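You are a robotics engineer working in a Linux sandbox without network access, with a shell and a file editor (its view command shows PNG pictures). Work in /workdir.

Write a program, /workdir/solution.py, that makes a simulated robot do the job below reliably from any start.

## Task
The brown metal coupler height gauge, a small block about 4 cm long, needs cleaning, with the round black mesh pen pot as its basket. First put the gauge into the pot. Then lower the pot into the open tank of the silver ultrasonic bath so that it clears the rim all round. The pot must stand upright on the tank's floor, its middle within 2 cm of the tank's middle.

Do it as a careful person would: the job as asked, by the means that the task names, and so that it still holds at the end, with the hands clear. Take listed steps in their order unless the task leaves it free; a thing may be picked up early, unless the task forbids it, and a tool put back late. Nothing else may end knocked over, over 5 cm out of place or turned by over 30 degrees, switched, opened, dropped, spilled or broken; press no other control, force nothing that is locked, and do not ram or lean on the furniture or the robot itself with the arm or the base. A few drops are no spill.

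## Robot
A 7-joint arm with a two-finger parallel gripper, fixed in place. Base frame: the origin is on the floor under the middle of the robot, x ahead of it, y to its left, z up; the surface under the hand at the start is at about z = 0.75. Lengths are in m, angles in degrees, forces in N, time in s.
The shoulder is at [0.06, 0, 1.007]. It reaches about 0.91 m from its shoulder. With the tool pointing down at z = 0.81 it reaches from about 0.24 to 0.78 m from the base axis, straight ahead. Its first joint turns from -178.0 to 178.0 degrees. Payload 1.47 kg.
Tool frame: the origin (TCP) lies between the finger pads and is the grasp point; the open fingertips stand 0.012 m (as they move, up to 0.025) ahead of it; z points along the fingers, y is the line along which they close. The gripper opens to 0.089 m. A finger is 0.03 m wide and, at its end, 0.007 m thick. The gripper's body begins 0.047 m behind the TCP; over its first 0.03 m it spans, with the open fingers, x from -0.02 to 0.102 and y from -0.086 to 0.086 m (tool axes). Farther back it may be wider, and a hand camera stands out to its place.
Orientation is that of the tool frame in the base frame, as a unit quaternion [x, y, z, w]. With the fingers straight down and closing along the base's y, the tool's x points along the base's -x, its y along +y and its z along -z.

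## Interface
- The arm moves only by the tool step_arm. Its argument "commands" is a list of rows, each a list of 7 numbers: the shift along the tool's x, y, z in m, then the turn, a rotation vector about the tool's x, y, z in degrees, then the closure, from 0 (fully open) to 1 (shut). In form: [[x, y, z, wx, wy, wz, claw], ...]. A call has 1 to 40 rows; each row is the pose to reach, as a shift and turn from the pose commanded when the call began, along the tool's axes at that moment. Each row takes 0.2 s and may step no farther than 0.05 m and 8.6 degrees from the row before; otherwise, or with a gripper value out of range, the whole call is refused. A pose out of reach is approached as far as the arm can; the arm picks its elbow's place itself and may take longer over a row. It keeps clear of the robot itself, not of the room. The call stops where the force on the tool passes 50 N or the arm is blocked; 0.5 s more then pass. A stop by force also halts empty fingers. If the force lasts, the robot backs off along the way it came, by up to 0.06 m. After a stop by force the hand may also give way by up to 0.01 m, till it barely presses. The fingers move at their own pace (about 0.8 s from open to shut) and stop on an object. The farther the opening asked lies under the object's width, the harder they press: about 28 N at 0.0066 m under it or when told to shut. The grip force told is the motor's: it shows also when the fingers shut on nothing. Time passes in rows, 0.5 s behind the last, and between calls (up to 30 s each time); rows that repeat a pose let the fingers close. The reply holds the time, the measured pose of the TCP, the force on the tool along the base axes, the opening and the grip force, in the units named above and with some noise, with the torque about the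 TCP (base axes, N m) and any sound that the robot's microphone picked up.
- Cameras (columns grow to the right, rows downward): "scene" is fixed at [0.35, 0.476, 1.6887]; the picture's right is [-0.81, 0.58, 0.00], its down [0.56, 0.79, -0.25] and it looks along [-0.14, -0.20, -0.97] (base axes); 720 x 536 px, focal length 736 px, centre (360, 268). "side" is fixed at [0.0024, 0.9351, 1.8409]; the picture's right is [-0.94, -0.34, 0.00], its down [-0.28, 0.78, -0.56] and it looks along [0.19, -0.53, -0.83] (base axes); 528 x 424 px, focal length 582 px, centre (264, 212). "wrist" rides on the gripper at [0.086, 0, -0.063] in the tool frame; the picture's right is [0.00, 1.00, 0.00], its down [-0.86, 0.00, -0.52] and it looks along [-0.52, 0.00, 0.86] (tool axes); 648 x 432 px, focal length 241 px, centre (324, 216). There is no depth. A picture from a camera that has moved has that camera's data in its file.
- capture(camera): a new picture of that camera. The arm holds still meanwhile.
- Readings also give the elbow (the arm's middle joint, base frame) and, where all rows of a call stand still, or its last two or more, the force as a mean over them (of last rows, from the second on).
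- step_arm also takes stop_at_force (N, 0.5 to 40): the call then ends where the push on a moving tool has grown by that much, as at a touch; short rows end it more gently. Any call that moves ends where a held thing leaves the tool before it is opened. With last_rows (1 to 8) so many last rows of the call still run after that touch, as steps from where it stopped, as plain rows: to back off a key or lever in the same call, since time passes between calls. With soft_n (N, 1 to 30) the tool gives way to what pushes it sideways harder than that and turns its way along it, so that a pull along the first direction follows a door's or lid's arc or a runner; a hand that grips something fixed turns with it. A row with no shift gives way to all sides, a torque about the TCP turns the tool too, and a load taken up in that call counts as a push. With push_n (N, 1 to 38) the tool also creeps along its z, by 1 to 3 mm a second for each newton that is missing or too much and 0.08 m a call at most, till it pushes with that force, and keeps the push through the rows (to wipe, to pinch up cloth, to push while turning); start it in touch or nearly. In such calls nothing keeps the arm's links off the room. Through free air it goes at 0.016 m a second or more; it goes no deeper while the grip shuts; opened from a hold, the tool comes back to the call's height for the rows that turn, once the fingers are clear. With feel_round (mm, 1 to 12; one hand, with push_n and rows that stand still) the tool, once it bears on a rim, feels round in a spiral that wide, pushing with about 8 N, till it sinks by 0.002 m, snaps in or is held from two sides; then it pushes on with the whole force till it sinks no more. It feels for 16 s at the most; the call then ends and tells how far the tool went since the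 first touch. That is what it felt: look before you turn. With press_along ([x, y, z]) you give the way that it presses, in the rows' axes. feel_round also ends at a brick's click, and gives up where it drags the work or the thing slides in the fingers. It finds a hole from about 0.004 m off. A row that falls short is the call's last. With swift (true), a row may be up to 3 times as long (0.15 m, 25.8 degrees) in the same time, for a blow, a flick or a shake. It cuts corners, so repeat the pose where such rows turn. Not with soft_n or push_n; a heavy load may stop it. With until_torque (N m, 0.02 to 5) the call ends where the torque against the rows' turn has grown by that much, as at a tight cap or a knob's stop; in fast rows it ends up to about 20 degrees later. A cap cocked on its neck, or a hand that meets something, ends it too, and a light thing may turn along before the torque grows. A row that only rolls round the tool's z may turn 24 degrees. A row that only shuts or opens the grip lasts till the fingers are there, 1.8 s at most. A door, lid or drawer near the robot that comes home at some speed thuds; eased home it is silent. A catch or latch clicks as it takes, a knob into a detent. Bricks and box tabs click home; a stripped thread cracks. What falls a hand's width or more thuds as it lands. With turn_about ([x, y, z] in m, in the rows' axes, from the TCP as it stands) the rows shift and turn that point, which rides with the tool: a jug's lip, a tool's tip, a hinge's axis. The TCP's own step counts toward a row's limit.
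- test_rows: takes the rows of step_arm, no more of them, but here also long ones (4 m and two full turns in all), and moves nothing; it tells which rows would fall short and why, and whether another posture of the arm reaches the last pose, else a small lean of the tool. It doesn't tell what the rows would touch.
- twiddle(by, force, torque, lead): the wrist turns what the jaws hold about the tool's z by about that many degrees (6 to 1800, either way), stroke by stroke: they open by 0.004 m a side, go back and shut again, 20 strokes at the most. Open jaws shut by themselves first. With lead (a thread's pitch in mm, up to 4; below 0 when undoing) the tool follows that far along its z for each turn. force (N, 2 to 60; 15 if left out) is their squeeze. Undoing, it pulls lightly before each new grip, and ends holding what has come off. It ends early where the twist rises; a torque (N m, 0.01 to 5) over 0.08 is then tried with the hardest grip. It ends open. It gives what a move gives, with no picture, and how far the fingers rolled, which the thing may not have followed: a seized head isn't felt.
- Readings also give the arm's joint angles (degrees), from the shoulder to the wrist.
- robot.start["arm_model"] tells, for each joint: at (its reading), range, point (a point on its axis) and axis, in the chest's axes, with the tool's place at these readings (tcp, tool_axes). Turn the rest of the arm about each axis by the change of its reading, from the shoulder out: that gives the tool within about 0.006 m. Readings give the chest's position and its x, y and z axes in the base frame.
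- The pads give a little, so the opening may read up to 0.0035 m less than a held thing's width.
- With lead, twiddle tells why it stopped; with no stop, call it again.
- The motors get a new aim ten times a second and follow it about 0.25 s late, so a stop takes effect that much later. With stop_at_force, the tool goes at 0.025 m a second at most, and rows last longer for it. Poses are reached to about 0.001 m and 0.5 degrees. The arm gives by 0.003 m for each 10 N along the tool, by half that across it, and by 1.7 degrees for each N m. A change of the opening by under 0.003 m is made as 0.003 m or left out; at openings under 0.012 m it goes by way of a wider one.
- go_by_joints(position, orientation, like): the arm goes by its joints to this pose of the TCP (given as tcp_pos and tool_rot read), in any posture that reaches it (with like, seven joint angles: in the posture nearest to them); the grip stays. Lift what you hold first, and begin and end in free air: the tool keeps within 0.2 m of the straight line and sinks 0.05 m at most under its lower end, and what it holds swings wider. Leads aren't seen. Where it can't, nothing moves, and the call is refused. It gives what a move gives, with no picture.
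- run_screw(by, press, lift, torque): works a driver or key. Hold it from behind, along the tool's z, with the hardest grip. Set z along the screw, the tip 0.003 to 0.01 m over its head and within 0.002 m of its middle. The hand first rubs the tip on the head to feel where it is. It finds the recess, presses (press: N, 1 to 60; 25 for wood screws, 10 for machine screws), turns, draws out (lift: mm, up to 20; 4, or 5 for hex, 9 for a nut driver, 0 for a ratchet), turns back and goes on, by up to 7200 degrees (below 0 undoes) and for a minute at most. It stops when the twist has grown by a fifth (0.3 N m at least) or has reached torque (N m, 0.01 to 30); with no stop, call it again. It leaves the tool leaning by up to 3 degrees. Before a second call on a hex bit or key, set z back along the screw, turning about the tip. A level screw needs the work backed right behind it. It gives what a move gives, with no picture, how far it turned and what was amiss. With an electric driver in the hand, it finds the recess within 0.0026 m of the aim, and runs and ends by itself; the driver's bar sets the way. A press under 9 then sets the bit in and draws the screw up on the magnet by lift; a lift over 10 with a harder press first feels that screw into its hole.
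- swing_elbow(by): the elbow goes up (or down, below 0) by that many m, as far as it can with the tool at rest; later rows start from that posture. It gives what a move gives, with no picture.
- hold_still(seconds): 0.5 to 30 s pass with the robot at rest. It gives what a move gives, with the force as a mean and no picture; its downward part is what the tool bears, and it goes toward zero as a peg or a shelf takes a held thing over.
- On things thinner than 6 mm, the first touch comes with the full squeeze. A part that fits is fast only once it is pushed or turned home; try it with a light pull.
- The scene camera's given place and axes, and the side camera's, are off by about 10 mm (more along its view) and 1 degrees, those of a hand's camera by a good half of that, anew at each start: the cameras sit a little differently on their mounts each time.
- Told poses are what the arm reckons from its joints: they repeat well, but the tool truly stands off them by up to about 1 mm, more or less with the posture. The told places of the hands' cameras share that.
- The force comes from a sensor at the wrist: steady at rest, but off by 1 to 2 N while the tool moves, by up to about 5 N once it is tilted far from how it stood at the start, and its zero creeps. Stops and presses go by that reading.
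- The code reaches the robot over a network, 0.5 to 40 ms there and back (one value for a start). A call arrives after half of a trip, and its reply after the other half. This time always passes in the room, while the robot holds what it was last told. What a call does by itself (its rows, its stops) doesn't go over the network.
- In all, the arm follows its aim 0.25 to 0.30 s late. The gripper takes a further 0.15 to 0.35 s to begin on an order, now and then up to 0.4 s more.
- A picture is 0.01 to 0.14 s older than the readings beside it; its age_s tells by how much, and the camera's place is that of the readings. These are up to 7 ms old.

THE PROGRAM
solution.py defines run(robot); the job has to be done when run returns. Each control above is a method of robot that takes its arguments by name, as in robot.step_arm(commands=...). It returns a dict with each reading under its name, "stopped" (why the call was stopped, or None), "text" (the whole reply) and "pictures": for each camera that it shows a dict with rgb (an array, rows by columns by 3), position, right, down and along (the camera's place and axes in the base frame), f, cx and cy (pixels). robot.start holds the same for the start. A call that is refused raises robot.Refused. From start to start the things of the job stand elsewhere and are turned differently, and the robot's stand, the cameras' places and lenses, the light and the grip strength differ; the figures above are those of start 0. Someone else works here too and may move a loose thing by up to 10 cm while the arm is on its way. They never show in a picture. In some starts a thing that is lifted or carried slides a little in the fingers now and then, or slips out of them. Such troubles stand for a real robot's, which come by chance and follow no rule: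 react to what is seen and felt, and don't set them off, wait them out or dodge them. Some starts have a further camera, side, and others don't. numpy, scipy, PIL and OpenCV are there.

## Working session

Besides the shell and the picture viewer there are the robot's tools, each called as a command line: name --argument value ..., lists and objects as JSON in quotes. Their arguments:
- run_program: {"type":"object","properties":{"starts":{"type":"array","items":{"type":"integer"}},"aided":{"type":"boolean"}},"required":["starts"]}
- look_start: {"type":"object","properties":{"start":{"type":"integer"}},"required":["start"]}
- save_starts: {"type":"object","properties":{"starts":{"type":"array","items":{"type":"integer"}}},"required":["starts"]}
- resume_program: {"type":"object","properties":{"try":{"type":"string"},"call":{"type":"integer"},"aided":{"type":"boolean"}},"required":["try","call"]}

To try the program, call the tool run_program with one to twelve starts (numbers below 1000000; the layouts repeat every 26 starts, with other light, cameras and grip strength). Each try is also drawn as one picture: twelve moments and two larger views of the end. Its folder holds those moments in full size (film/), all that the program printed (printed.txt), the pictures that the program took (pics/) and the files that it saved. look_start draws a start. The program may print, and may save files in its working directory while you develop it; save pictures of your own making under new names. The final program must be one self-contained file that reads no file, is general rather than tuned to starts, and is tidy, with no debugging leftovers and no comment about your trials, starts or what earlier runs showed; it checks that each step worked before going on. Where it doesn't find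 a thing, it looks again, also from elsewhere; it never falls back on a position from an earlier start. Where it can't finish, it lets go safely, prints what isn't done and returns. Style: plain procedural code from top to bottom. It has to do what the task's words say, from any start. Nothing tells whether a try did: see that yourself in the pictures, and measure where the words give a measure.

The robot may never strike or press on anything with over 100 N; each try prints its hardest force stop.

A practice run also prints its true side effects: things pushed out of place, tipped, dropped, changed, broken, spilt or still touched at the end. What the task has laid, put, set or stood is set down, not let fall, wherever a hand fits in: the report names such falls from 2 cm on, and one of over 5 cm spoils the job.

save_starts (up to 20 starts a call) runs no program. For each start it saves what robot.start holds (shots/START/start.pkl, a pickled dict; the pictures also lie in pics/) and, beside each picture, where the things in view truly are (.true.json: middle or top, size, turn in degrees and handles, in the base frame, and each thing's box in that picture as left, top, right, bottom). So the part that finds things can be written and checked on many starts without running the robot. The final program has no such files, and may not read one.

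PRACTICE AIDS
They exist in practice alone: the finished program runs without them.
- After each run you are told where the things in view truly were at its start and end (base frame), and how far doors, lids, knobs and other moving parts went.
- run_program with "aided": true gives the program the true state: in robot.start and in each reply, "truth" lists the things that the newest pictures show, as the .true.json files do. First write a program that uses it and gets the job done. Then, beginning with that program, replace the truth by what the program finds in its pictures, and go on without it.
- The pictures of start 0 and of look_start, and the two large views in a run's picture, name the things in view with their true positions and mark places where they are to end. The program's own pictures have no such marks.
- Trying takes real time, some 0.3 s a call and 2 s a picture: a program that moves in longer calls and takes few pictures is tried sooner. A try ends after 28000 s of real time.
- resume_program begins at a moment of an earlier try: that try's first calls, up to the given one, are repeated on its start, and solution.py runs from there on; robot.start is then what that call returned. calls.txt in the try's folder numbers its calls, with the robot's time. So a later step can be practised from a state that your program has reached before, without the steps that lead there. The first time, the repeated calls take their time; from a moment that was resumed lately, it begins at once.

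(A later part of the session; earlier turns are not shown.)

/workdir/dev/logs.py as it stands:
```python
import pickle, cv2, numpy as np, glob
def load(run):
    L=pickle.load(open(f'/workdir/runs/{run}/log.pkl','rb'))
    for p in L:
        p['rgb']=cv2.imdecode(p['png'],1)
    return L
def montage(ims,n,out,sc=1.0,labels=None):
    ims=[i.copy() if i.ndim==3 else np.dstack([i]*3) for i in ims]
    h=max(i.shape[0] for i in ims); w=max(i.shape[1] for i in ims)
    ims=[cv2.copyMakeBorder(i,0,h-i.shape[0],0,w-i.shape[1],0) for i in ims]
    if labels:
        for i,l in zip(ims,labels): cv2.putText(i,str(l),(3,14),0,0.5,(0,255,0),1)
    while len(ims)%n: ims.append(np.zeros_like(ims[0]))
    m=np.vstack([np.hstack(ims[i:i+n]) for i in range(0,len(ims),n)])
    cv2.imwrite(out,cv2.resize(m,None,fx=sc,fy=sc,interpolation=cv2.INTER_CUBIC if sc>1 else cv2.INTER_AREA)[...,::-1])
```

```bash
cd /workdir; cat dev/c_find.py
```

```text
# ---------------------------------------------------------------- finding things

def laid_out(points, guesses):
    """A thing's points in the base frame, for each guess (x, y, yaw) at its place."""
    guesses = np.atleast_2d(guesses)
    turns = Rotation.from_rotvec(np.radians(guesses[:, 2:]) * [0, 0, 1]).as_matrix()
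    return points @ turns.transpose(0, 2, 1) + guesses[:, None] * [1, 1, 0]


def ring_edge(radius, z, count, x=0.0):
    """An edge is a pair: points on it, and level unit vectors across it."""
    return circle(radius, z, count) + [x, 0, 0], circle(1, 0, count)


def straight_edges(lines, count):
    """Edges (x0, y0, x1, y1, z) and their mirror images in y; the vectors point to their right."""
    points, across = [], []
    for x0, y0, x1, y1, z in lines:
        right = np.array([y1 - y0, x0 - x1, 0]) / np.hypot(x1 - x0, y1 - y0)
        for mirror in ([1, 1, 1], [1, -1, 1]):
            points.append(np.linspace([x0, y0, z], [x1, y1, z], count) * mirror)
            across.append(np.tile(right * mirror, (count, 1)))
    return np.vstack(points), np.vstack(across)


def probe(views, points, offsets, guesses, measure):
    """For each guess, the mean over all views of a measure of the tones round each of the points."""
    places = laid_out(np.vstack([points + offset for offset in offsets]), guesses)
    total, seen = 0, 0.15 * len(points)
    for view in views:
        pixels = project(view, places)
        free = np.min(np.split(sample(view["free"], pixels), len(offsets), axis=1), 0)
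        total = total + (free * measure(*np.split(sample(view["tones"], pixels), len(offsets), axis=1))).sum(1)
        seen = seen + free.sum(1)
    return total / seen


def lighter_outside(views, edge, gap, guesses):
    """From -1 to 1, how surely the side that the edge's vectors point to is the lighter one."""
    return probe(views, edge[0], [gap * edge[1], -gap * edge[1]], guesses,
                 lambda outside, inside: np.tanh((outside - inside)[..., 0] / 0.35))


def edge_shows(views, edge, gap, guesses):
    """From 0 to 1, by how much more the tones change across the edge than along it."""
    def change(first, second):
        return np.tanh(np.linalg.norm(first - second, axis=-1) / 0.3)

    across, along = gap * edge[1], gap * np.cross(edge[1], [0, 0, 1])
    return np.maximum(probe(views, edge[0], [across, -across, along, -along], guesses,
                            lambda a, b, c, d: change(a, b) - change(c, d)), 0)


def search(score, middle, steps, counts):
    """The best guess on a grid round the middle, and its score."""
    axes = [at + step * np.arange(-count, count + 1) for at, step, count in zip(middle, steps, counts)]
    guesses = np.stack(np.meshgrid(*axes), -1).reshape(-1, 3)
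    scores = np.concatenate([score(part) for part in np.array_split(guesses, len(guesses) // 2000 + 1)])
    return guesses[scores.argmax()], scores.max()


def find_bath(views, near, within):
    """The bath's place, by its light rim round the dark tank; or None."""
    def score(gap, count):
        x, y = TANK_HALF
        edge = straight_edges([(x, 0.1 * y, x, 0.85 * y, BATH_TOP), (-x, 0.85 * y, -x, 0.1 * y, BATH_TOP),
                               (0.75 * x, y, -0.75 * x, y, BATH_TOP)], count)
        return lambda guesses: lighter_outside(views, edge, gap, guesses)

    count = int(within / 0.014)
    bath, _ = search(score(0.013, 3), [*near[:2], 0], (0.014, 0.014, 7), (count, count, 13))
    for gap in (0.005, 0.002):
        bath, fit = search(score(gap, 8), bath, (gap / 2, gap / 2, gap * 250), (5, 5, 4))
    return bath if fit > 0.4 else None


def find_pot(views, near, within, foot=TABLE):
    """The upright pot's place and the height of its foot, by its base and the rim above it; or None."""
    def score(gap, count):
        top = foot + POT_HEIGHT - 0.002
        base = ring_edge(POT_RADIUS - 0.001, foot + 0.004, count)
        rim = np.hstack([ring_edge(POT_RADIUS, top, count), ring_edge(POT_RADIUS - 0.0032, top, count)])
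        return lambda guesses: np.sqrt(edge_shows(views, base, gap, guesses) * edge_shows(views, rim, 0.75 * gap, guesses))

    count = int(within / 0.003)
    pot, _ = search(score(0.003, 20), [*near[:2], 0], (0.003, 0.003, 0), (count, count, 0))
    pot, fit = search(score(0.002, 60), pot, (0.0005, 0.0005, 0), (8, 8, 0))
    return np.array([*pot[:2], foot]) if fit > 0.3 else None


def pot_outline(pot):
    return np.vstack([circle(POT_RADIUS + 0.002, z, 16) for z in (0, POT_HEIGHT)]) + pot


def on_its_side(points):
    """Points of a pot at the origin as they lie once it has fallen, its mouth towards +x."""
    return points[:, ::-1] * [1, 1, -1] + [-POT_HEIGHT / 2, 0, TABLE + POT_RADIUS]


def find_fallen_pot(views, near, within):
    """The place of the pot lying on its side, by its dark shape and the mesh that shows in its mouth; or None."""
    def score(gap, count):
        arc = circle(POT_RADIUS, POT_HEIGHT / 2, 2 * count + 2)[1:count + 1]
        flank = np.linspace([POT_RADIUS - 0.001, 0, -0.04], [POT_RADIUS - 0.001, 0, 0.04], count)
        outline = np.vstack([arc, -arc, flank, -flank])

        def darker_inside(guesses):
            middle = guesses * [1, 1, 0] + [0, 0, TABLE + POT_RADIUS]
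            axis = laid_out(np.eye(3)[:1], guesses * [0, 0, 1])[:, 0]
            total, seen = 0, 0.15 * len(outline)
            for view in views:
                sight = middle - view["place"]
                side = np.cross(axis, sight) / np.linalg.norm(np.cross(axis, sight), axis=1, keepdims=True)
                bulge = np.cross(axis, side) * np.sign((axis * sight).sum(1, keepdims=True))
                shape = outline @ np.stack([side, bulge, axis], 1)
                outer, inner = (project(view, middle[:, None] + size * shape) for size in (1 + gap, 1 - gap))
                free = sample(view["free"], outer) * sample(view["free"], inner)
                step = (sample(view["tones"], outer) - sample(view["tones"], inner))[..., 0]
                total, seen = total + (free * np.tanh(step / 0.35)).sum(1), seen + free.sum(1)
            return total / seen
        return darker_inside

    count = int(within / 0.004)
    pot, _ = search(score(0.1, 4), [*near[:2], 0], (0.004, 0.004, 10), (count, count, 9))
    pot, fit = search(score(0.06, 12), pot, (0.001, 0.001, 2), (5, 5, 5))
    end, aside = np.array([POT_HEIGHT, 0, 0]), np.array([0, 0.003, 0])
    mouth_ahead = probe(views, on_its_side(circle(0.02, 0, 48)), [0, aside, end, end + aside], pot,
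                        lambda a, b, c, d: (np.tanh(abs(c - d) / 0.15) - np.tanh(abs(a - b) / 0.15))[..., 0])[0]
    return pot + [0, 0, 180 * (mouth_ahead < 0)] if fit > 0.54 else None


def table_map(views, near, within, z=TABLE + 0.006):
    """The table from above: the cells' places and their colours, NaN where no view shows them."""
    axis = np.arange(-within, within + CELL / 2, CELL)
    places = np.stack(np.meshgrid(near[0] + axis, near[1] + axis, [z], indexing="ij"), -1)[:, :, 0]
    bath = laid_out(box_points((-0.092, 0.090, -0.137, 0.137, TABLE, BATH_TOP), 1), state["bath"])[0]
    layers = []
    for view in views:
        free, pixels = view["free"].copy(), project(view, places)
        blank_out(free, view, bath)
        if state["pot"] is not None:
            blank_out(free, view, pot_outline(state["pot"]))
        layers.append(np.where(sample(free, pixels)[..., None] > 0.99, sample(view["rgb"], pixels), np.nan))
    return places, np.ma.median(np.ma.masked_invalid(layers), axis=0).filled(np.nan)


def smoothed(image, cells):
    """A blur that leaves out what is not known."""
    known = np.isfinite(image).astype(np.float32)
    blur = cv2.GaussianBlur(np.nan_to_num(image).astype(np.float32), (0, 0), cells)
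    return np.where(known > 0, blur / np.maximum(cv2.GaussianBlur(known, (0, 0), cells), 1e-6), np.nan)


def island(image):
    """By how much each spot of a map stands out above nearly all of a gauge-sized ring round it."""
    padded = np.pad(smoothed(image, 1.2), 13, constant_values=np.nan)
    ring = np.array([np.roll(padded, shift, (0, 1))[13:-13, 13:-13]
                     for shift in np.round(circle(13, 0, 16)[:, :2]).astype(int)])
    high = np.sort(np.nan_to_num(ring, nan=-9), axis=0)[-3]
    return np.where(np.isfinite(ring).sum(0) >= 8, np.nan_to_num(smoothed(image, 2.5) - high).clip(0), 0)


def olive_spots(colours):
    """For each cell of a table map, how much it looks like a small olive thing on the redder wood."""
    red, green, blue = smoothed(colours, 0.8).transpose(2, 0, 1)
    return np.sqrt(island((2 * green - red - blue) / (red + 15)) * island(-np.log(np.maximum(red - green, 0) + 8)))


def fit_gauge(views, spot, gap):
    """The gauge's place and yaw near the spot, by the edges of its foot and column and its light screw; and the fit."""
    sides = straight_edges([(-0.012, 0.011, 0.006, 0.011, TABLE + 0.003), (-0.010, 0.005, 0.010, 0.005, TABLE + 0.011),
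                            (0.010, 0.005, 0.019, 0.005, TABLE + 0.002)], 7)
    ends = straight_edges([(x, 0.0065, x, 0.010, TABLE + 0.003) for x in (-0.014, 0.008)], 2)
    edges, screw = np.hstack([sides, ends]), ring_edge(0.0028, TABLE + 0.0125, 8, x=-0.0105)

    def score(guesses):
        return edge_shows(views, edges, gap, guesses) - 0.3 * lighter_outside(views, screw, 1.5 * gap, guesses)

    gauge, _ = search(score, [*spot[:2], 0], (0.0015, 0.0015, 8), (6, 6, 22))
    return search(score, gauge, (0.0005, 0.0005, 1.5), (3, 3, 5))


def find_gauge(views, places, colours):
    """The gauge's place on the table, or None."""
    olive, best, best_score = olive_spots(colours), None, 0.06
    for _ in range(6):
        spot, strength = places[np.unravel_index(olive.argmax(), olive.shape)], olive.max()
        olive[np.linalg.norm(places - spot, axis=-1) < 0.025] = 0
        gauge, fit = fit_gauge(views, spot, 0.002)
        if min(strength, 0.2) * fit > best_score:
            best, best_score = gauge, min(strength, 0.2) * fit
    return best


def pot_holds_gauge(view, pot):
    """Whether something light and warm in colour lies on the pot's black floor."""
    axis = np.arange(-0.032, 0.0325, 0.001)
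    floor = np.stack(np.meshgrid(axis, axis, [0.008]), -1)[:, :, 0]
    colours = sample(view["rgb"], project(view, floor + pot))
    colours[np.linalg.norm(floor[..., :2], axis=-1) > 0.031] = np.nan
    red, green, blue = smoothed(colours, 1.5).transpose(2, 0, 1)
    usual, most = np.nanpercentile(red + green - blue, [30, 98])
    return most - usual > 0.42 * (usual + 15)


def find_bottle(views, near):
    """The wash bottle's place, by its yellow cap; or None."""
    places, colours = table_map(views, near, 0.34, TABLE + 0.158)
    red, green, blue = colours.transpose(2, 0, 1)
    yellow = np.nan_to_num(smoothed((np.minimum(red, green) - blue) / (red + 40), 5))
    return places[np.unravel_index(yellow.argmax(), yellow.shape)][:2] if yellow.max() > 0.38 else None


def bare_map(places, colours):
    """For each cell, how far inside the bare table it lies: what looks like the wood before the bath and joins on
    to it. The table ends beside the bath."""
    red, green, blue = smoothed(colours, 1.5).transpose(2, 0, 1)
    looks = np.dstack([np.log(green + 15) / 8, (red - green) / (red + 15), (green - blue) / (red + 15)])
    local = in_bath_frame(places[..., :2])
    front = np.isfinite(red) & (outside_rectangle(local + [0.16, 0], [0.04, BATH_HALF[1]]) < 0)
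    wood = np.linalg.norm(looks - np.median(looks[front], axis=0), axis=-1) < 0.085
    if state["fallen"] is not None:
        wood |= np.linalg.norm(places[..., :2] - state["fallen"][:2], axis=-1) < 0.07
    wood &= local[..., 1] > -BATH_HALF[1] - 0.01
    _, patches = cv2.connectedComponents(cv2.morphologyEx(wood.astype(np.uint8), cv2.MORPH_OPEN, np.ones((7, 7))))
    bare = np.isin(patches, patches[front]) & (patches > 0)
    inside, outside = (cv2.distanceTransform(np.pad(part, 1).astype(np.uint8), cv2.DIST_L2, 5) for part in (bare, ~bare))
    return places, CELL * (inside - outside)[1:-1, 1:-1]
```

```bash
cd /workdir; cat dev/d_task.py; cat dev/lib.py dev/trace.py dev/p_wall.py
```

```text
# ---------------------------------------------------------------- looking round

def survey(middle):
    """Pictures of the bench from six sides."""
    rise(SAFE_HEIGHT)
    set_fingers(NARROW_OPENING)
    views = []
    for x, y, z, turn, pitch in SURVEY:
        place = [middle[0] + x, middle[1] + y, z]
        move(make_pose(place, bearing(place) - turn, pitch), 0.04)
        views.append(look())
        straighten_arm()
    return views


def locate(with_gauge):
    """Survey the bench, from elsewhere if need be, until the bath, the pot and, if asked, the gauge are found."""
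    for shift in SURVEY_SHIFTS:
        middle = BENCH + shift
        views = survey(middle)
        if not state["mount"].any():
            calibrate(views)
        state.update(bath=find_bath(views, middle, 0.3), pot=None, fallen=None, gauge=None)
        if state["bath"] is None:
            continue
        state["pot"] = find_pot(views, middle, 0.3)
        if state["pot"] is None:
            state["fallen"] = find_fallen_pot(views, middle, 0.26)
        places, colours = table_map(views, middle, 0.3)
        state.update({"bottle": find_bottle(views, middle), "gauge": find_gauge(views, places, colours),
                      "bare map": bare_map(places, colours)})
        if state["pot"] is None and state["fallen"] is None:
            state["pot"] = np.array([*state["bath"][:2], TANK_FLOOR])
            if look_into_pot() is None:
                continue
        if state["gauge"] is not None or state["fallen"] is not None or not with_gauge:
            return True
    return False


def look_into_pot():
    """Find the pot anew from straight above; that view, or None if the pot is not there."""
    for _ in range(3):
        pot = state["pot"]
        pose, room = viewing_pose(pot + [0, 0, POT_HEIGHT + 0.18])
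        if room < 0.005:
            break
        state["pot"], view = (pot, look()) if travel(pose) else (None, None)
        if view is not None:
            state["pot"] = find_pot([view], pot, 0.11, pot[2])
        if state["pot"] is None:
            state["failed poses"].append(pose)
            break
        if np.linalg.norm(state["pot"] - pot) < 0.012:
            return view
    state["pot"] = None
    return None


def pot_is_still_there():
    """Look from close by; the pot's place is refined, or forgotten if it has gone."""
    pot, seen = state["pot"], find_pot([look()], state["pot"], 0.012, state["pot"][2])
    state["pot"] = (pot + seen) / 2 if seen is not None and np.linalg.norm(seen - pot) < 0.007 else None
    return state["pot"] is not None


def gauge_is_still_there():
    return fit_gauge([look()], state["gauge"], 0.0012)[1] > 0.3


# ---------------------------------------------------------------- handling

def lower_to(pose, slack):
    """Creep down to the pose. Where something is met more than the slack above it, go back up and tell so."""
    start = state["pose"]
    if feel_towards(pose) or state["pose"][2] < pose[2] + slack:
        return True
    state["failed poses"].append(pose)
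    move(start, 0.01)
    return False


def close_on(pose, least):
    """Creep down to the pose and grip a thing at least this wide; else open again, go back up and tell so."""
    start, opening = state["pose"], state["opening"]
    if not lower_to(pose, 0.004):
        return False
    if grip(least):
        return True
    state["failed poses"].append(pose)
    set_fingers(opening)
    move(start, 0.01)
    return False


def still_held():
    return grip(0.004)


def set_down(pose, load, opening):
    """Carry the load to the pose, lower it until it stands and let go; False if it was lost or found no stand.
    It may have slid down in the fingers, so an early touch counts if it is felt a second time."""
    if not travel(raised(pose, 0.04), load, lowest=pose[2] + 0.07):
        return False
    stands = not feel_towards(raised(pose, -0.012))
    if stands and state["pose"][2] > pose[2] + 0.006:
        stands = not feel_towards(raised(pose, -0.012))
    if stands:
        set_fingers(opening)
    rise(pose[2] + 0.07)
    return stands


def let_go():
    """Lower whatever is held onto what is under it, and free the hand."""
    if still_held():
        feel_towards(raised(state["pose"], TABLE + 0.02 - state["pose"][2]))
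        set_fingers(state["opening"] + 0.011)


def put_down(load, opening, *poses):
    """Set the load down at the first of these poses that serves, or else where it is."""
    if not any(set_down(pose, load, opening) or not still_held() for pose in poses if pose is not None):
        let_go()


def take_gauge(pose, opening):
    """Grip the gauge at this pose; False if it has gone or is not between the fingers."""
    set_fingers(opening)
    above = raised(backed(pose, 0.02), 0.025)
    return (travel(raised(above, 0.065)) and gauge_is_still_there()
            and lower_to(above, 0.002) and gauge_is_still_there() and close_on(pose, 0.005))


def release_in_pot():
    """Lower the held gauge into the pot as far as the hand fits and let go; False if it did not get there."""
    opening = state["opening"] + 0.007
    pose, room = release_pose(state["pot"], opening)
    if room > 0.003 and travel(raised(pose, 0.07), GAUGE_IN_HAND) and pot_is_still_there():
        pose[:2] = state["pot"][:2]
        if lower_to(pose, 0.01):
            set_fingers(opening)
            rise(pose[2] + 0.08)
            return True
    return False


def put_gauge_in_pot():
    """One step towards having the gauge in the pot. From a tight corner it is first brought into the open."""
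    gauge, opening = state["gauge"], NARROW_OPENING
    pose, room = narrow_grip(gauge)
    if room < 0.008:
        opening = WIDE_OPENING
        pose, room = fetching_grip(gauge)
    if room < 0.005 and np.linalg.norm(state["pot"][:2] - gauge[:2]) < 0.15:
        move_pot_aside(gauge)
    elif room > -0.002 and take_gauge(pose, opening):
        too_wide = state["opening"] > 0.026
        state["loaded"] = not too_wide and release_in_pot()
        if not state["loaded"] and still_held():
            put_down(GAUGE_IN_HAND, opening, free_spot([pose - np.pad(gauge[:2], (0, 4))], 0.03, state["pot"]), pose)
    state["gauge"] = None


def take_pot():
    """Grip the pot; the grip's pose and the pot's outline in the tool frame, or None."""
    pose, room = pot_grip(state["pot"])
    if room < 0.003:
        return None
    set_fingers(FULL_OPENING)
    if not (travel(raised(pose, 0.068)) and pot_is_still_there()):
        return None
    pose[:2] = state["pot"][:2]
    if not close_on(pose, 0.07):
        return None
    outline = rotation(pose).inv().apply(pot_outline(state["pot"]) - pose[:3])
    state["pot"] = None
    return pose, outline


def move_pot_aside(gauge):
    """Stand the pot on bare table away from the gauge."""
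    held = take_pot()
    if held is not None:
        pose, outline = held
        put_down(outline, FULL_OPENING, free_spot([pose * [0, 0, 1, 1, 1, 1]], 0.045, gauge), pose)


def stand_pot_up():
    """One step towards having the fallen pot upright. From a tight corner it is first laid in the open."""
    fallen, state["fallen"] = state["fallen"], None
    pose, room = fallen_grip(fallen)
    if room < 0.003:
        return
    set_fingers(FULL_OPENING)
    if not travel(backed(pose, 0.09), lowest=TABLE + 0.17):
        state["failed poses"].append(pose)
    elif close_on(pose, 0.07):
        points = laid_out(on_its_side(pot_outline(np.zeros(3))), fallen)[0]
        offset, back = pose[:3] - points.mean(0), spin(-fallen[2])
        if (back * rotation(pose)).apply([0, 0, 1])[0] < -0.5:
            height, turns = POT_HEIGHT / 2, [spin(yaw, pitch=-90) * back for yaw in range(0, 360, 20)]
        else:
            height, turns = POT_RADIUS, [spin(state["bath"][2] - 90, roll) * back for roll in range(-30, 31, 15)]
        grips = [pose_of(turn.apply(offset) + [0, 0, TABLE + height], turn * rotation(pose)) for turn in turns]
        spot = free_spot(grips, 0.05, state["gauge"])
        put_down(rotation(pose).inv().apply(points - pose[:3]), FULL_OPENING, spot, pose)


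def lower_pot_into_tank():
    """One try at standing the pot in the middle of the tank, with the fingers along the tank's length."""
    foot = state["pot"][2]
    held = take_pot()
    if held is None:
        return
    pose, outline = held

    def in_tank():
        x, y, yaw = state["bath"]
        return make_pose([x, y, pose[2] - foot + TANK_FLOOR], yaw, (pose[4:] @ turn2(pose[3]))[0])

    ready = foot == TANK_FLOOR
    for _ in range(0 if ready else 3):
        if not travel(raised(in_tank(), BATH_TOP - TANK_FLOOR + 0.042), outline):
            break
        view = look()
        blank_out(view["free"], view, placed(outline, state["pose"])[0])
        bath = find_bath([view], state["bath"], 0.12)
        if bath is None:
            break
        ready, state["bath"] = np.linalg.norm(bath[:2] - state["bath"][:2]) < 0.01, bath
        if ready:
            break
    state["seated"] = ready and set_down(in_tank(), outline, FULL_OPENING)
    if state["seated"]:
        state["pot"] = np.array([*state["bath"][:2], TANK_FLOOR])
    elif still_held():
        put_down(outline, FULL_OPENING, pose)


def do_job():
    """Look into the pot and take the step that is due, until all is done; what is amiss, or None.
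    A gauge that was in the pot and shows neither there nor on the table still lies in the pot's shade."""
    for _ in range(ROUNDS):
        if state["pot"] is None and state["fallen"] is None and not locate(with_gauge=False):
            return "the bath or the pot was not found"
        if state["fallen"] is not None:
            stand_pot_up()
            continue
        view = look_into_pot()
        if view is None:
            continue
        if state["seated"] and np.linalg.norm(in_bath_frame(state["pot"][:2])) < 0.012:
            return None
        if pot_holds_gauge(view, state["pot"]):
            state.update(loaded=True, gauge=None)
        elif state["gauge"] is None and not locate(with_gauge=not state["loaded"]):
            return "the gauge was not found"
        if state["pot"] is None:
            continue
        if state["gauge"] is None:
            lower_pot_into_tank()
        else:
            put_gauge_in_pot()
    return "too many tries failed"


def run(robot):
    state.update({"robot": robot, "claw": 0.0, "mount": np.zeros(6), "bath": None, "bottle": None, "pot": None,
                  "fallen": None, "gauge": None, "loaded": False, "seated": False, "failed poses": []})
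    note(robot.start)
    try:
        amiss = do_job()
    except robot.Refused as refusal:
        amiss = f"a move was refused ({refusal})"
    if amiss is None:
        print("Done: the gauge is in the pot, and the pot stands in the middle of the tank.")
        return
    let_go()
    rise(SAFE_HEIGHT)
    left = "the pot does not stand in the tank's middle" if state["loaded"] else "the gauge is not in the pot in the tank"
    print(f"Not done: {left}; {amiss}.")
import sys, time, pickle, glob, os
sys.path.insert(0,'/workdir/dev')
from logs import *
for _f in sorted(glob.glob('/workdir/dev/[a-d]_*.py')):
    exec(compile(open(_f).read(),_f,'exec'))
def toview(p):
    state.update(pose=p['pose'],opening=p['opening'])
    v=make_view(p); v['tag']=p['tag']; v['truth']=p['truth']; v['pose']=p['pose']; v['opening']=p['opening']
    return v
def tr(v):
    T=v['truth']; b=T['bath']; t=T['pen pot']; g=T['brown height gauge']
    return np.array([*b['top'][:2],b['yaw']+90]),np.array([*t['centre'][:2],t['foot_top_z'][0]]),np.array([*g['centre'][:2],g['yaw']])
np.set_printoptions(precision=4,suppress=True,linewidth=170)
RUNS=sorted([os.path.basename(os.path.dirname(f)) for f in glob.glob('/workdir/runs/*/log.pkl')],key=lambda r:(int(r.split('start')[1]),r))
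def views(run):
    L=load(run); state['mount']=np.zeros(6)
    V=[toview(p) for p in L]
    f=f'/workdir/runs/{run}/mount.npy'
    if os.path.exists(f): state['mount']=np.load(f)
    else: calibrate(V[:6]); np.save(f,state['mount'])
    return V
def ortho(v,c,half,step,z,img,yaw=0):
    a=np.arange(-half,half+1e-9,step); X,Y=np.meshgrid(a,a,indexing='ij')
    P=np.dstack([np.stack([X,Y],-1)@turn2(yaw).T+c[:2],np.full(X.shape,z)])
    return sample(img,project(v,P))
def show(o): return np.clip(255*(np.maximum(o,0)/220)**0.6,0,255).astype(np.uint8)


# ---- development tracing (not part of the final program)
import pickle, time
LOG=[]; TR={}; TXT=open('trace.txt','w')
def say(*a): print(*a,file=TXT,flush=True)
def fmt(x):
    if isinstance(x,np.ndarray): return str(np.round(x,3).tolist()) if x.size<8 else '[..]'
    if isinstance(x,(float,np.floating)): return '%.3f'%x
    if isinstance(x,tuple): return '('+','.join(fmt(y) for y in x)+')'
    if isinstance(x,(dict,list)): return '{..}'
    return str(x)
STACK=[]
def wrap(name):
    f=globals()[name]
    def g(*a,**k):
        STACK.append(name); r=f(*a,**k); STACK.pop()
        say('  '*len(STACK)+name,fmt(r),'| t%.0f'%state.get('t',0),fmt(state['pose']),state['opening'],'F',state.get('F'),'j',[round(state['joints'][k]) for k in (0,2,4,6)],(state['stopped'] or '')[:40])
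        return r
    globals()[name]=g
for n in 'locate look_into_pot pot_is_still_there lower_to set_down take_gauge release_in_pot put_gauge_in_pot take_pot put_down let_go stand_pot_up find_fallen_pot fallen_grip close_on move_pot_aside lower_pot_into_tank find_bath find_pot find_gauge find_bottle gauge_is_still_there pot_holds_gauge narrow_grip fetching_grip pot_grip release_pose free_spot travel grip'.split(): wrap(n)
_note=note
def note(r):
    _note(r); state['t']=r['time_s']; state['F']=r['grasp_force']
    for k in r:
        if 'reach' in k: say('   SHORT',r[k])
    if r['stopped']: say('   STOP',r['stopped'][:100],fmt(state['pose']),r['ft_force'])
    if r['stopped'] and 'left' in r['stopped']: print('slip at',fmt(state['pose']),STACK[:1])
    if 'thud' in r['text']: say('   THUD')
def look():
    r=state['robot'].capture(camera='wrist')
    for t in r.get('truth') or []: TR[t['name']]=t
    p=dict(r['pictures']['wrist']); v=make_view(p); rgb=p.pop('rgb')
    p.update(tag='survey' if STACK[-1]=='locate' else STACK[-1],png=cv2.imencode('.png',rgb)[1],pose=state['pose'].copy(),opening=state['opening'],truth={k:dict(x) for k,x in TR.items()},belief={k:state[k] for k in ('bath','pot','gauge','bottle','fallen')})
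    LOG.append(p); pickle.dump(LOG,open('log.pkl','wb'))
    if TR and p['tag']!='survey':
        g=TR.get('brown height gauge',{}); q=TR.get('pen pot',{}); say('      truth g',g.get('centre'),g.get('yaw'),g.get('tilt'),'p',q.get('centre'),q.get('tilt'))
    return v

_job=do_job
def do_job():
    # prelude: put the gauge close to the bath's wall
    locate(True); look_into_pot(); g=state['gauge']
    gap,ly={0:(0.020,0.06),1:(0.015,0.09),2:(0.024,0.0)}[int(round(g[2]))%3]
    def at(place,yaw): return pose_at_gauge(place,yaw,-55,0,WIDE_OPENING,0.002,0.004)
    pose,room=best_pose([(at(g,g[2]+o),0) for o in range(0,360,10)],WIDE_OPENING)
    say('PRE',fmt(pose),room)
    if room>-0.007 and take_gauge(pose,WIDE_OPENING):
        b=state['bath']; to=at(b[:2]+turn2(b[2])@[-0.088-gap,ly],b[2]+180)
        if travel(raised(backed(to,0.03),0.02),GAUGE_IN_HAND,0.88):
            feel_towards(raised(to,0.001)); set_fingers(WIDE_OPENING); move(raised(backed(to,0.03),0.05),0.01)
    print('prelude gap',gap,'room',room); say('PRELUDE OVER'); state.update(gauge=None,pot=None)
    return _job()
```

```bash
cd /workdir; cut -c1-200 runs/026_start29/trace.txt | grep -v "travel True" | tail -120; ls runs/026_start29 runs/026_start29/pics | head -80
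```

```text
      truth g [0.3, 0.579, 0.756] 41.0 0 p [0.319, 0.437, 0.799] 0
  find_pot [0.32, 0.436, 0.75] | t207 [0.366, 0.391, 0.944, -44.955, -10.503, 10.69] 0.0 F 20.9 j [33, 14, 16, -97] 
look_into_pot {..} | t207 [0.366, 0.391, 0.944, -44.955, -10.503, 10.69] 0.0 F 20.9 j [33, 14, 16, -97] 
pot_holds_gauge False | t207 [0.366, 0.391, 0.944, -44.955, -10.503, 10.69] 0.0 F 20.9 j [33, 14, 16, -97] 
  find_bath [0.496, 0.516, 0.25] | t228 [0.271, 0.44, 1.1, -169.445, -0.104, -0.125] 0.0339 F 0.0 j [55, 10, 0, 54] 
  find_pot [0.318, 0.438, 0.75] | t228 [0.271, 0.44, 1.1, -169.445, -0.104, -0.125] 0.0339 F 0.0 j [55, 10, 0, 54] 
  find_bottle [0.512, 0.706] | t228 [0.271, 0.44, 1.1, -169.445, -0.104, -0.125] 0.0339 F 0.0 j [55, 10, 0, 54] 
  find_gauge [0.297, 0.578, 41.5] | t228 [0.271, 0.44, 1.1, -169.445, -0.104, -0.125] 0.0339 F 0.0 j [55, 10, 0, 54] 
locate True | t228 [0.271, 0.44, 1.1, -169.445, -0.104, -0.125] 0.0339 F 0.0 j [55, 10, 0, 54] 
  narrow_grip ([0.297, 0.578, 0.779, -138.5, 0.0, 0.0],0.018) | t228 [0.271, 0.44, 1.1, -169.445, -0.104, -0.125] 0.0339 F 0.0 j [55, 10, 0, 54] 
      truth g [0.3, 0.579, 0.756] 41.0 0 p [0.319, 0.437, 0.799] 0
    gauge_is_still_there True | t240 [0.297, 0.578, 0.889, -138.526, -0.081, 0.214] 0.0339 F 0.1 j [59, 11, -7, 30] 
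    lower_to True | t244 [0.297, 0.577, 0.824, -138.633, 0.188, -0.174] 0.0339 F 0.0 j [60, 10, -8, 31] 
      truth g [0.3, 0.579, 0.756] 41.0 0 p [0.319, 0.437, 0.799] 0
    gauge_is_still_there True | t244 [0.297, 0.577, 0.824, -138.633, 0.188, -0.174] 0.0339 F 0.0 j [60, 10, -8, 31] 
      lower_to True | t248 [0.297, 0.578, 0.78, -138.633, -0.081, 0.215] 0.0339 F 0.1 j [60, 10, -9, 31] 
      grip True | t250 [0.297, 0.578, 0.78, -138.633, -0.081, 0.215] 0.0109 F 9.9 j [60, 10, -9, 31] 
    close_on True | t250 [0.297, 0.578, 0.78, -138.633, -0.081, 0.215] 0.0109 F 9.9 j [60, 10, -9, 31] 
  take_gauge True | t250 [0.297, 0.578, 0.78, -138.633, -0.081, 0.215] 0.0109 F 9.9 j [60, 10, -9, 31] 
    release_pose ([0.318, 0.438, 0.824, -120.0, 0.0, 0.0],0.021) | t250 [0.297, 0.578, 0.78, -138.633, -0.081, 0.215] 0.0109 F 9.9 j [60, 10, -9, 31] 
   STOP stopped in row 8: the held thing left the tool; the commanded pose is now the measured one [0.297, 0.578, 0.893, -138.526, -0.081, 0.214] [-0.6, -0.1, -0.3]
    travel False | t252 [0.297, 0.578, 0.893, -138.526, -0.081, 0.214] 0.0064 F 0.0 j [59, 12, -7, 30] stopped in row 8: the held thing left th
  release_in_pot False | t252 [0.297, 0.578, 0.893, -138.526, -0.081, 0.214] 0.0064 F 0.0 j [59, 12, -7, 30] stopped in row 8: the held thing left th
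  grip False | t254 [0.297, 0.578, 0.893, -138.526, -0.081, 0.214] 0.0 F 22.6 j [59, 12, -7, 30] 
put_gauge_in_pot None | t254 [0.297, 0.578, 0.893, -138.526, -0.081, 0.214] 0.0 F 22.6 j [59, 12, -7, 30] 
      truth g [0.265, 0.526, 0.756] -116.0 180 p [0.319, 0.437, 0.799] 0
  find_pot [0.32, 0.437, 0.75] | t257 [0.272, 0.39, 0.944, -135.196, 10.6, 10.458] 0.0 F 22.9 j [52, 11, -3, 20] 
look_into_pot {..} | t257 [0.272, 0.39, 0.944, -135.196, 10.6, 10.458] 0.0 F 22.9 j [52, 11, -3, 20] 
pot_holds_gauge False | t257 [0.272, 0.39, 0.944, -135.196, 10.6, 10.458] 0.0 F 22.9 j [52, 11, -3, 20] 
  find_bath [0.496, 0.516, 0.5] | t281 [0.27, 0.439, 1.1, -169.559, 0.353, -0.083] 0.0339 F 0.1 j [72, -8, 0, 54] 
  find_pot [0.32, 0.437, 0.75] | t281 [0.27, 0.439, 1.1, -169.559, 0.353, -0.083] 0.0339 F 0.1 j [72, -8, 0, 54] 
  find_bottle [0.512, 0.706] | t281 [0.27, 0.439, 1.1, -169.559, 0.353, -0.083] 0.0339 F 0.1 j [72, -8, 0, 54] 
  find_gauge None | t281 [0.27, 0.439, 1.1, -169.559, 0.353, -0.083] 0.0339 F 0.1 j [72, -8, 0, 54] 
  find_bath [0.496, 0.516, 0.25] | t312 [0.27, 0.51, 1.1, -166.788, 0.127, -0.101] 0.0339 F 0.0 j [83, -19, 5, 51] 
  find_pot [0.32, 0.438, 0.75] | t312 [0.27, 0.51, 1.1, -166.788, 0.127, -0.101] 0.0339 F 0.0 j [83, -19, 5, 51] 
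  find_bottle [0.512, 0.706] | t312 [0.27, 0.51, 1.1, -166.788, 0.127, -0.101] 0.0339 F 0.0 j [83, -19, 5, 51] 
  find_gauge None | t312 [0.27, 0.51, 1.1, -166.788, 0.127, -0.101] 0.0339 F 0.0 j [83, -19, 5, 51] 
  find_bath [0.494, 0.514, 0.5] | t343 [0.27, 0.32, 1.1, -177.365, -0.346, 0.107] 0.0339 F 0.2 j [48, 7, 3, 52] 
  find_pot [0.319, 0.437, 0.75] | t343 [0.27, 0.32, 1.1, -177.365, -0.346, 0.107] 0.0339 F 0.2 j [48, 7, 3, 52] 
  find_bottle [0.514, 0.708] | t343 [0.27, 0.32, 1.1, -177.365, -0.346, 0.107] 0.0339 F 0.2 j [48, 7, 3, 52] 
  find_gauge None | t343 [0.27, 0.32, 1.1, -177.365, -0.346, 0.107] 0.0339 F 0.2 j [48, 7, 3, 52] 
  find_bath [0.495, 0.516, 0.5] | t375 [0.13, 0.47, 1.1, -152.706, -0.165, 0.196] 0.0339 F 0.0 j [78, 3, 0, 54] 
  find_pot [0.318, 0.438, 0.75] | t375 [0.13, 0.47, 1.1, -152.706, -0.165, 0.196] 0.0339 F 0.0 j [78, 3, 0, 54] 
  find_bottle [0.516, 0.708] | t375 [0.13, 0.47, 1.1, -152.706, -0.165, 0.196] 0.0339 F 0.0 j [78, 3, 0, 54] 
  find_gauge [0.48, 0.716, -94.5] | t375 [0.13, 0.47, 1.1, -152.706, -0.165, 0.196] 0.0339 F 0.0 j [78, 3, 0, 54] 
locate True | t375 [0.13, 0.47, 1.1, -152.706, -0.165, 0.196] 0.0339 F 0.0 j [78, 3, 0, 54] 
  narrow_grip (None,-1.000) | t375 [0.13, 0.47, 1.1, -152.706, -0.165, 0.196] 0.0339 F 0.0 j [78, 3, 0, 54] 
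  fetching_grip ([0.462, 0.712, 0.777, -166.5, 56.397, 13.54],-0.016) | t375 [0.13, 0.47, 1.1, -152.706, -0.165, 0.196] 0.0339 F 0.0 j [78, 3, 0, 54] 
put_gauge_in_pot None | t375 [0.13, 0.47, 1.1, -152.706, -0.165, 0.196] 0.0339 F 0.0 j [78, 3, 0, 54] 
      truth g [0.265, 0.526, 0.756] -116.0 180 p [0.319, 0.437, 0.799] 0
  find_pot [0.32, 0.437, 0.75] | t385 [0.261, 0.404, 0.945, -149.936, 13.118, 7.451] 0.0339 F 0.1 j [68, -1, -14, 46] 
look_into_pot {..} | t385 [0.261, 0.404, 0.945, -149.936, 13.118, 7.451] 0.0339 F 0.1 j [68, -1, -14, 46] 
pot_holds_gauge False | t385 [0.261, 0.404, 0.945, -149.936, 13.118, 7.451] 0.0339 F 0.1 j [68, -1, -14, 46] 
  find_bath [0.496, 0.516, 0.5] | t411 [0.27, 0.44, 1.1, -169.559, -0.01, 0.114] 0.0339 F 0.0 j [53, 11, 0, 54] 
  find_pot [0.318, 0.438, 0.75] | t411 [0.27, 0.44, 1.1, -169.559, -0.01, 0.114] 0.0339 F 0.0 j [53, 11, 0, 54] 
  find_bottle [0.512, 0.708] | t411 [0.27, 0.44, 1.1, -169.559, -0.01, 0.114] 0.0339 F 0.0 j [53, 11, 0, 54] 
  find_gauge None | t411 [0.27, 0.44, 1.1, -169.559, -0.01, 0.114] 0.0339 F 0.0 j [53, 11, 0, 54] 
  find_bath [0.496, 0.516, 0.25] | t441 [0.27, 0.51, 1.101, -166.333, -0.059, -0.469] 0.0339 F 0.1 j [70, -4, 1, 53] 
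  find_pot [0.319, 0.438, 0.75] | t441 [0.27, 0.51, 1.101, -166.333, -0.059, -0.469] 0.0339 F 0.1 j [70, -4, 1, 53] 
  find_bottle [0.512, 0.706] | t441 [0.27, 0.51, 1.101, -166.333, -0.059, -0.469] 0.0339 F 0.1 j [70, -4, 1, 53] 
  find_gauge None | t441 [0.27, 0.51, 1.101, -166.333, -0.059, -0.469] 0.0339 F 0.1 j [70, -4, 1, 53] 
  find_bath [0.495, 0.514, 0.25] | t472 [0.271, 0.32, 1.1, -177.479, 0.117, -0.112] 0.0339 F 0.0 j [32, 20, 6, 48] 
  find_pot [0.318, 0.437, 0.75] | t472 [0.271, 0.32, 1.1, -177.479, 0.117, -0.112] 0.0339 F 0.0 j [32, 20, 6, 48] 
  find_bottle [0.514, 0.708] | t472 [0.271, 0.32, 1.1, -177.479, 0.117, -0.112] 0.0339 F 0.0 j [32, 20, 6, 48] 
  find_gauge None | t472 [0.271, 0.32, 1.1, -177.479, 0.117, -0.112] 0.0339 F 0.0 j [32, 20, 6, 48] 
  find_bath [0.495, 0.515, 0.0] | t504 [0.13, 0.47, 1.1, -152.122, -0.056, -0.25] 0.0339 F 0.1 j [68, 14, 0, 54] 
  find_pot [0.318, 0.438, 0.75] | t504 [0.13, 0.47, 1.1, -152.122, -0.056, -0.25] 0.0339 F 0.1 j [68, 14, 0, 54] 
  find_bottle [0.522, 0.708] | t504 [0.13, 0.47, 1.1, -152.122, -0.056, -0.25] 0.0339 F 0.1 j [68, 14, 0, 54] 
  find_gauge [0.48, 0.714, -94.5] | t504 [0.13, 0.47, 1.1, -152.122, -0.056, -0.25] 0.0339 F 0.1 j [68, 14, 0, 54] 
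locate True | t504 [0.13, 0.47, 1.1, -152.122, -0.056, -0.25] 0.0339 F 0.1 j [68, 14, 0, 54] 
  narrow_grip (None,-1.000) | t504 [0.13, 0.47, 1.1, -152.122, -0.056, -0.25] 0.0339 F 0.1 j [68, 14, 0, 54] 
  fetching_grip ([0.467, 0.71, 0.778, -166.5, 53.48, 12.839],-0.015) | t504 [0.13, 0.47, 1.1, -152.122, -0.056, -0.25] 0.0339 F 0.1 j [68, 14, 0, 54] 
put_gauge_in_pot None | t504 [0.13, 0.47, 1.1, -152.122, -0.056, -0.25] 0.0339 F 0.1 j [68, 14, 0, 54] 
      truth g [0.265, 0.526, 0.756] -116.0 180 p [0.319, 0.437, 0.799] 0
  find_pot [0.32, 0.437, 0.75] | t515 [0.26, 0.404, 0.944, -150.189, 12.879, 7.472] 0.0339 F 0.0 j [63, 4, -12, 45] 
look_into_pot {..} | t515 [0.26, 0.404, 0.944, -150.189, 12.879, 7.472] 0.0339 F 0.0 j [63, 4, -12, 45] 
pot_holds_gauge False | t515 [0.26, 0.404, 0.944, -150.189, 12.879, 7.472] 0.0339 F 0.0 j [63, 4, -12, 45] 
  find_bath [0.496, 0.516, 0.5] | t541 [0.27, 0.441, 1.1, -169.559, -0.083, -0.353] 0.0339 F 0.0 j [68, -4, 0, 54] 
  find_pot [0.32, 0.438, 0.75] | t541 [0.27, 0.441, 1.1, -169.559, -0.083, -0.353] 0.0339 F 0.0 j [68, -4, 0, 54] 
  find_bottle [0.512, 0.708] | t541 [0.27, 0.441, 1.1, -169.559, -0.083, -0.353] 0.0339 F 0.0 j [68, -4, 0, 54] 
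  find_gauge None | t541 [0.27, 0.441, 1.1, -169.559, -0.083, -0.353] 0.0339 F 0.0 j [68, -4, 0, 54] 
  find_bath [0.496, 0.515, 0.25] | t572 [0.271, 0.51, 1.1, -165.864, -0.114, -0.014] 0.0339 F 0.0 j [81, -17, 5, 50] 
  find_pot [0.319, 0.438, 0.75] | t572 [0.271, 0.51, 1.1, -165.864, -0.114, -0.014] 0.0339 F 0.0 j [81, -17, 5, 50] 
  find_bottle [0.512, 0.706] | t572 [0.271, 0.51, 1.1, -165.864, -0.114, -0.014] 0.0339 F 0.0 j [81, -17, 5, 50] 
  find_gauge None | t572 [0.271, 0.51, 1.1, -165.864, -0.114, -0.014] 0.0339 F 0.0 j [81, -17, 5, 50] 
  find_bath [0.494, 0.514, 0.5] | t605 [0.27, 0.32, 1.101, -177.365, 0.229, 0.005] 0.0339 F 0.2 j [24, 26, 9, 46] 
  find_pot [0.318, 0.437, 0.75] | t605 [0.27, 0.32, 1.101, -177.365, 0.229, 0.005] 0.0339 F 0.2 j [24, 26, 9, 46] 
  find_bottle [0.514, 0.708] | t605 [0.27, 0.32, 1.101, -177.365, 0.229, 0.005] 0.0339 F 0.2 j [24, 26, 9, 46] 
  find_gauge None | t605 [0.27, 0.32, 1.101, -177.365, 0.229, 0.005] 0.0339 F 0.2 j [24, 26, 9, 46] 
  find_bath [0.495, 0.516, 0.25] | t637 [0.13, 0.47, 1.1, -152.344, 0.0, 0.0] 0.0339 F 0.1 j [60, 22, 0, 54] 
  find_pot [0.318, 0.439, 0.75] | t637 [0.13, 0.47, 1.1, -152.344, 0.0, 0.0] 0.0339 F 0.1 j [60, 22, 0, 54] 
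  find_bottle [0.518, 0.708] | t637 [0.13, 0.47, 1.1, -152.344, 0.0, 0.0] 0.0339 F 0.1 j [60, 22, 0, 54] 
  find_gauge [0.459, 0.855, 1.5] | t637 [0.13, 0.47, 1.1, -152.344, 0.0, 0.0] 0.0339 F 0.1 j [60, 22, 0, 54] 
locate True | t637 [0.13, 0.47, 1.1, -152.344, 0.0, 0.0] 0.0339 F 0.1 j [60, 22, 0, 54] 
  narrow_grip (None,-1.000) | t637 [0.13, 0.47, 1.1, -152.344, 0.0, 0.0] 0.0339 F 0.1 j [60, 22, 0, 54] 
  fetching_grip (None,-1.000) | t637 [0.13, 0.47, 1.1, -152.344, 0.0, 0.0] 0.0339 F 0.1 j [60, 22, 0, 54] 
put_gauge_in_pot None | t637 [0.13, 0.47, 1.1, -152.344, 0.0, 0.0] 0.0339 F 0.1 j [60, 22, 0, 54] 
      truth g [0.265, 0.526, 0.756] -116.0 180 p [0.319, 0.437, 0.799] 0
  find_pot [0.32, 0.437, 0.75] | t648 [0.261, 0.405, 0.945, -150.078, 13.118, 7.43] 0.0339 F 0.0 j [55, 12, -10, 44] 
look_into_pot {..} | t648 [0.261, 0.405, 0.945, -150.078, 13.118, 7.43] 0.0339 F 0.0 j [55, 12, -10, 44] 
pot_holds_gauge False | t648 [0.261, 0.405, 0.945, -150.078, 13.118, 7.43] 0.0339 F 0.0 j [55, 12, -10, 44] 
  find_bath [0.496, 0.516, 0.25] | t672 [0.27, 0.441, 1.1, -169.788, -0.084, -0.353] 0.0339 F 0.0 j [78, -14, 1, 54] 
  find_pot [0.318, 0.438, 0.75] | t672 [0.27, 0.441, 1.1, -169.788, -0.084, -0.353] 0.0339 F 0.0 j [78, -14, 1, 54] 
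  find_bottle [0.512, 0.708] | t672 [0.27, 0.441, 1.1, -169.788, -0.084, -0.353] 0.0339 F 0.0 j [78, -14, 1, 54] 
  find_gauge None | t672 [0.27, 0.441, 1.1, -169.788, -0.084, -0.353] 0.0339 F 0.0 j [78, -14, 1, 54] 
  find_bath [0.496, 0.516, 0.75] | t703 [0.27, 0.51, 1.1, -166.219, 0.014, -0.114] 0.0339 F 0.1 j [91, -31, 9, 48] 
  find_pot [0.32, 0.438, 0.75] | t703 [0.27, 0.51, 1.1, -166.219, 0.014, -0.114] 0.0339 F 0.1 j [91, -31, 9, 48] 
  find_bottle [0.512, 0.706] | t703 [0.27, 0.51, 1.1, -166.219, 0.014, -0.114] 0.0339 F 0.1 j [91, -31, 9, 48] 
  find_gauge None | t703 [0.27, 0.51, 1.1, -166.219, 0.014, -0.114] 0.0339 F 0.1 j [91, -31, 9, 48] 
  find_bath [0.496, 0.514, 0.5] | t735 [0.27, 0.32, 1.1, -177.365, 0.107, 0.346] 0.0339 F 0.1 j [48, 7, 2, 52] 
  find_pot [0.319, 0.438, 0.75] | t735 [0.27, 0.32, 1.1, -177.365, 0.107, 0.346] 0.0339 F 0.1 j [48, 7, 2, 52] 
  find_bottle [0.514, 0.708] | t735 [0.27, 0.32, 1.1, -177.365, 0.107, 0.346] 0.0339 F 0.1 j [48, 7, 2, 52] 
  find_gauge None | t735 [0.27, 0.32, 1.1, -177.365, 0.107, 0.346] 0.0339 F 0.1 j [48, 7, 2, 52] 
  find_bath [0.495, 0.516, 0.25] | t767 [0.13, 0.47, 1.099, -152.594, 0.418, 0.22] 0.0339 F 0.0 j [80, 2, 0, 54] 
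  find_pot [0.318, 0.438, 0.75] | t767 [0.13, 0.47, 1.099, -152.594, 0.418, 0.22] 0.0339 F 0.0 j [80, 2, 0, 54] 
  find_bottle [0.52, 0.704] | t767 [0.13, 0.47, 1.099, -152.594, 0.418, 0.22] 0.0339 F 0.0 j [80, 2, 0, 54] 
  find_gauge None | t767 [0.13, 0.47, 1.099, -152.594, 0.418, 0.22] 0.0339 F 0.0 j [80, 2, 0, 54] 
locate False | t767 [0.13, 0.47, 1.099, -152.594, 0.418, 0.22] 0.0339 F 0.0 j [80, 2, 0, 54] 
  grip False | t776 [0.13, 0.47, 1.099, -152.594, 0.418, 0.22] 0.0 F 22.7 j [80, 2, 0, 54] 
let_go None | t776 [0.13, 0.47, 1.099, -152.594, 0.418, 0.22] 0.0 F 22.7 j [80, 2, 0, 54] 
runs/026_start29:
calls.txt
film
film.png
log.pkl
pics
printed.txt
solution.py
trace.txt

runs/026_start29/pics:
000_scene.json
000_scene.png
000_side.json
000_side.png
000_wrist.json
000_wrist.png
004_wrist.json
004_wrist.png
007_wrist.json
007_wrist.png
009_wrist.json
009_wrist.png
012_wrist.json
012_wrist.png
014_wrist.json
014_wrist.png
017_wrist.json
017_wrist.png
020_wrist.json
020_wrist.png
024_wrist.json
024_wrist.png
026_wrist.json
026_wrist.png
038_wrist.json
038_wrist.png
042_wrist.json
042_wrist.png
045_wrist.json
045_wrist.png
047_wrist.json
047_wrist.png
050_wrist.json
050_wrist.png
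052_wrist.json
052_wrist.png
055_wrist.json
055_wrist.png
059_wrist.json
059_wrist.png
061_wrist.json
061_wrist.png
070_wrist.json
070_wrist.png
076_wrist.json
076_wrist.png
078_wrist.json
078_wrist.png
080_wrist.json
080_wrist.png
084_wrist.json
084_wrist.png
086_wrist.json
086_wrist.png
088_wrist.json
088_wrist.png
095_wrist.json
095_wrist.png
097_wrist.json
097_wrist.png
099_wrist.json
099_wrist.png
102_wrist.json
102_wrist.png
104_wrist.json
104_wrist.png
106_wrist.json
106_wrist.png
112_wrist.json
```

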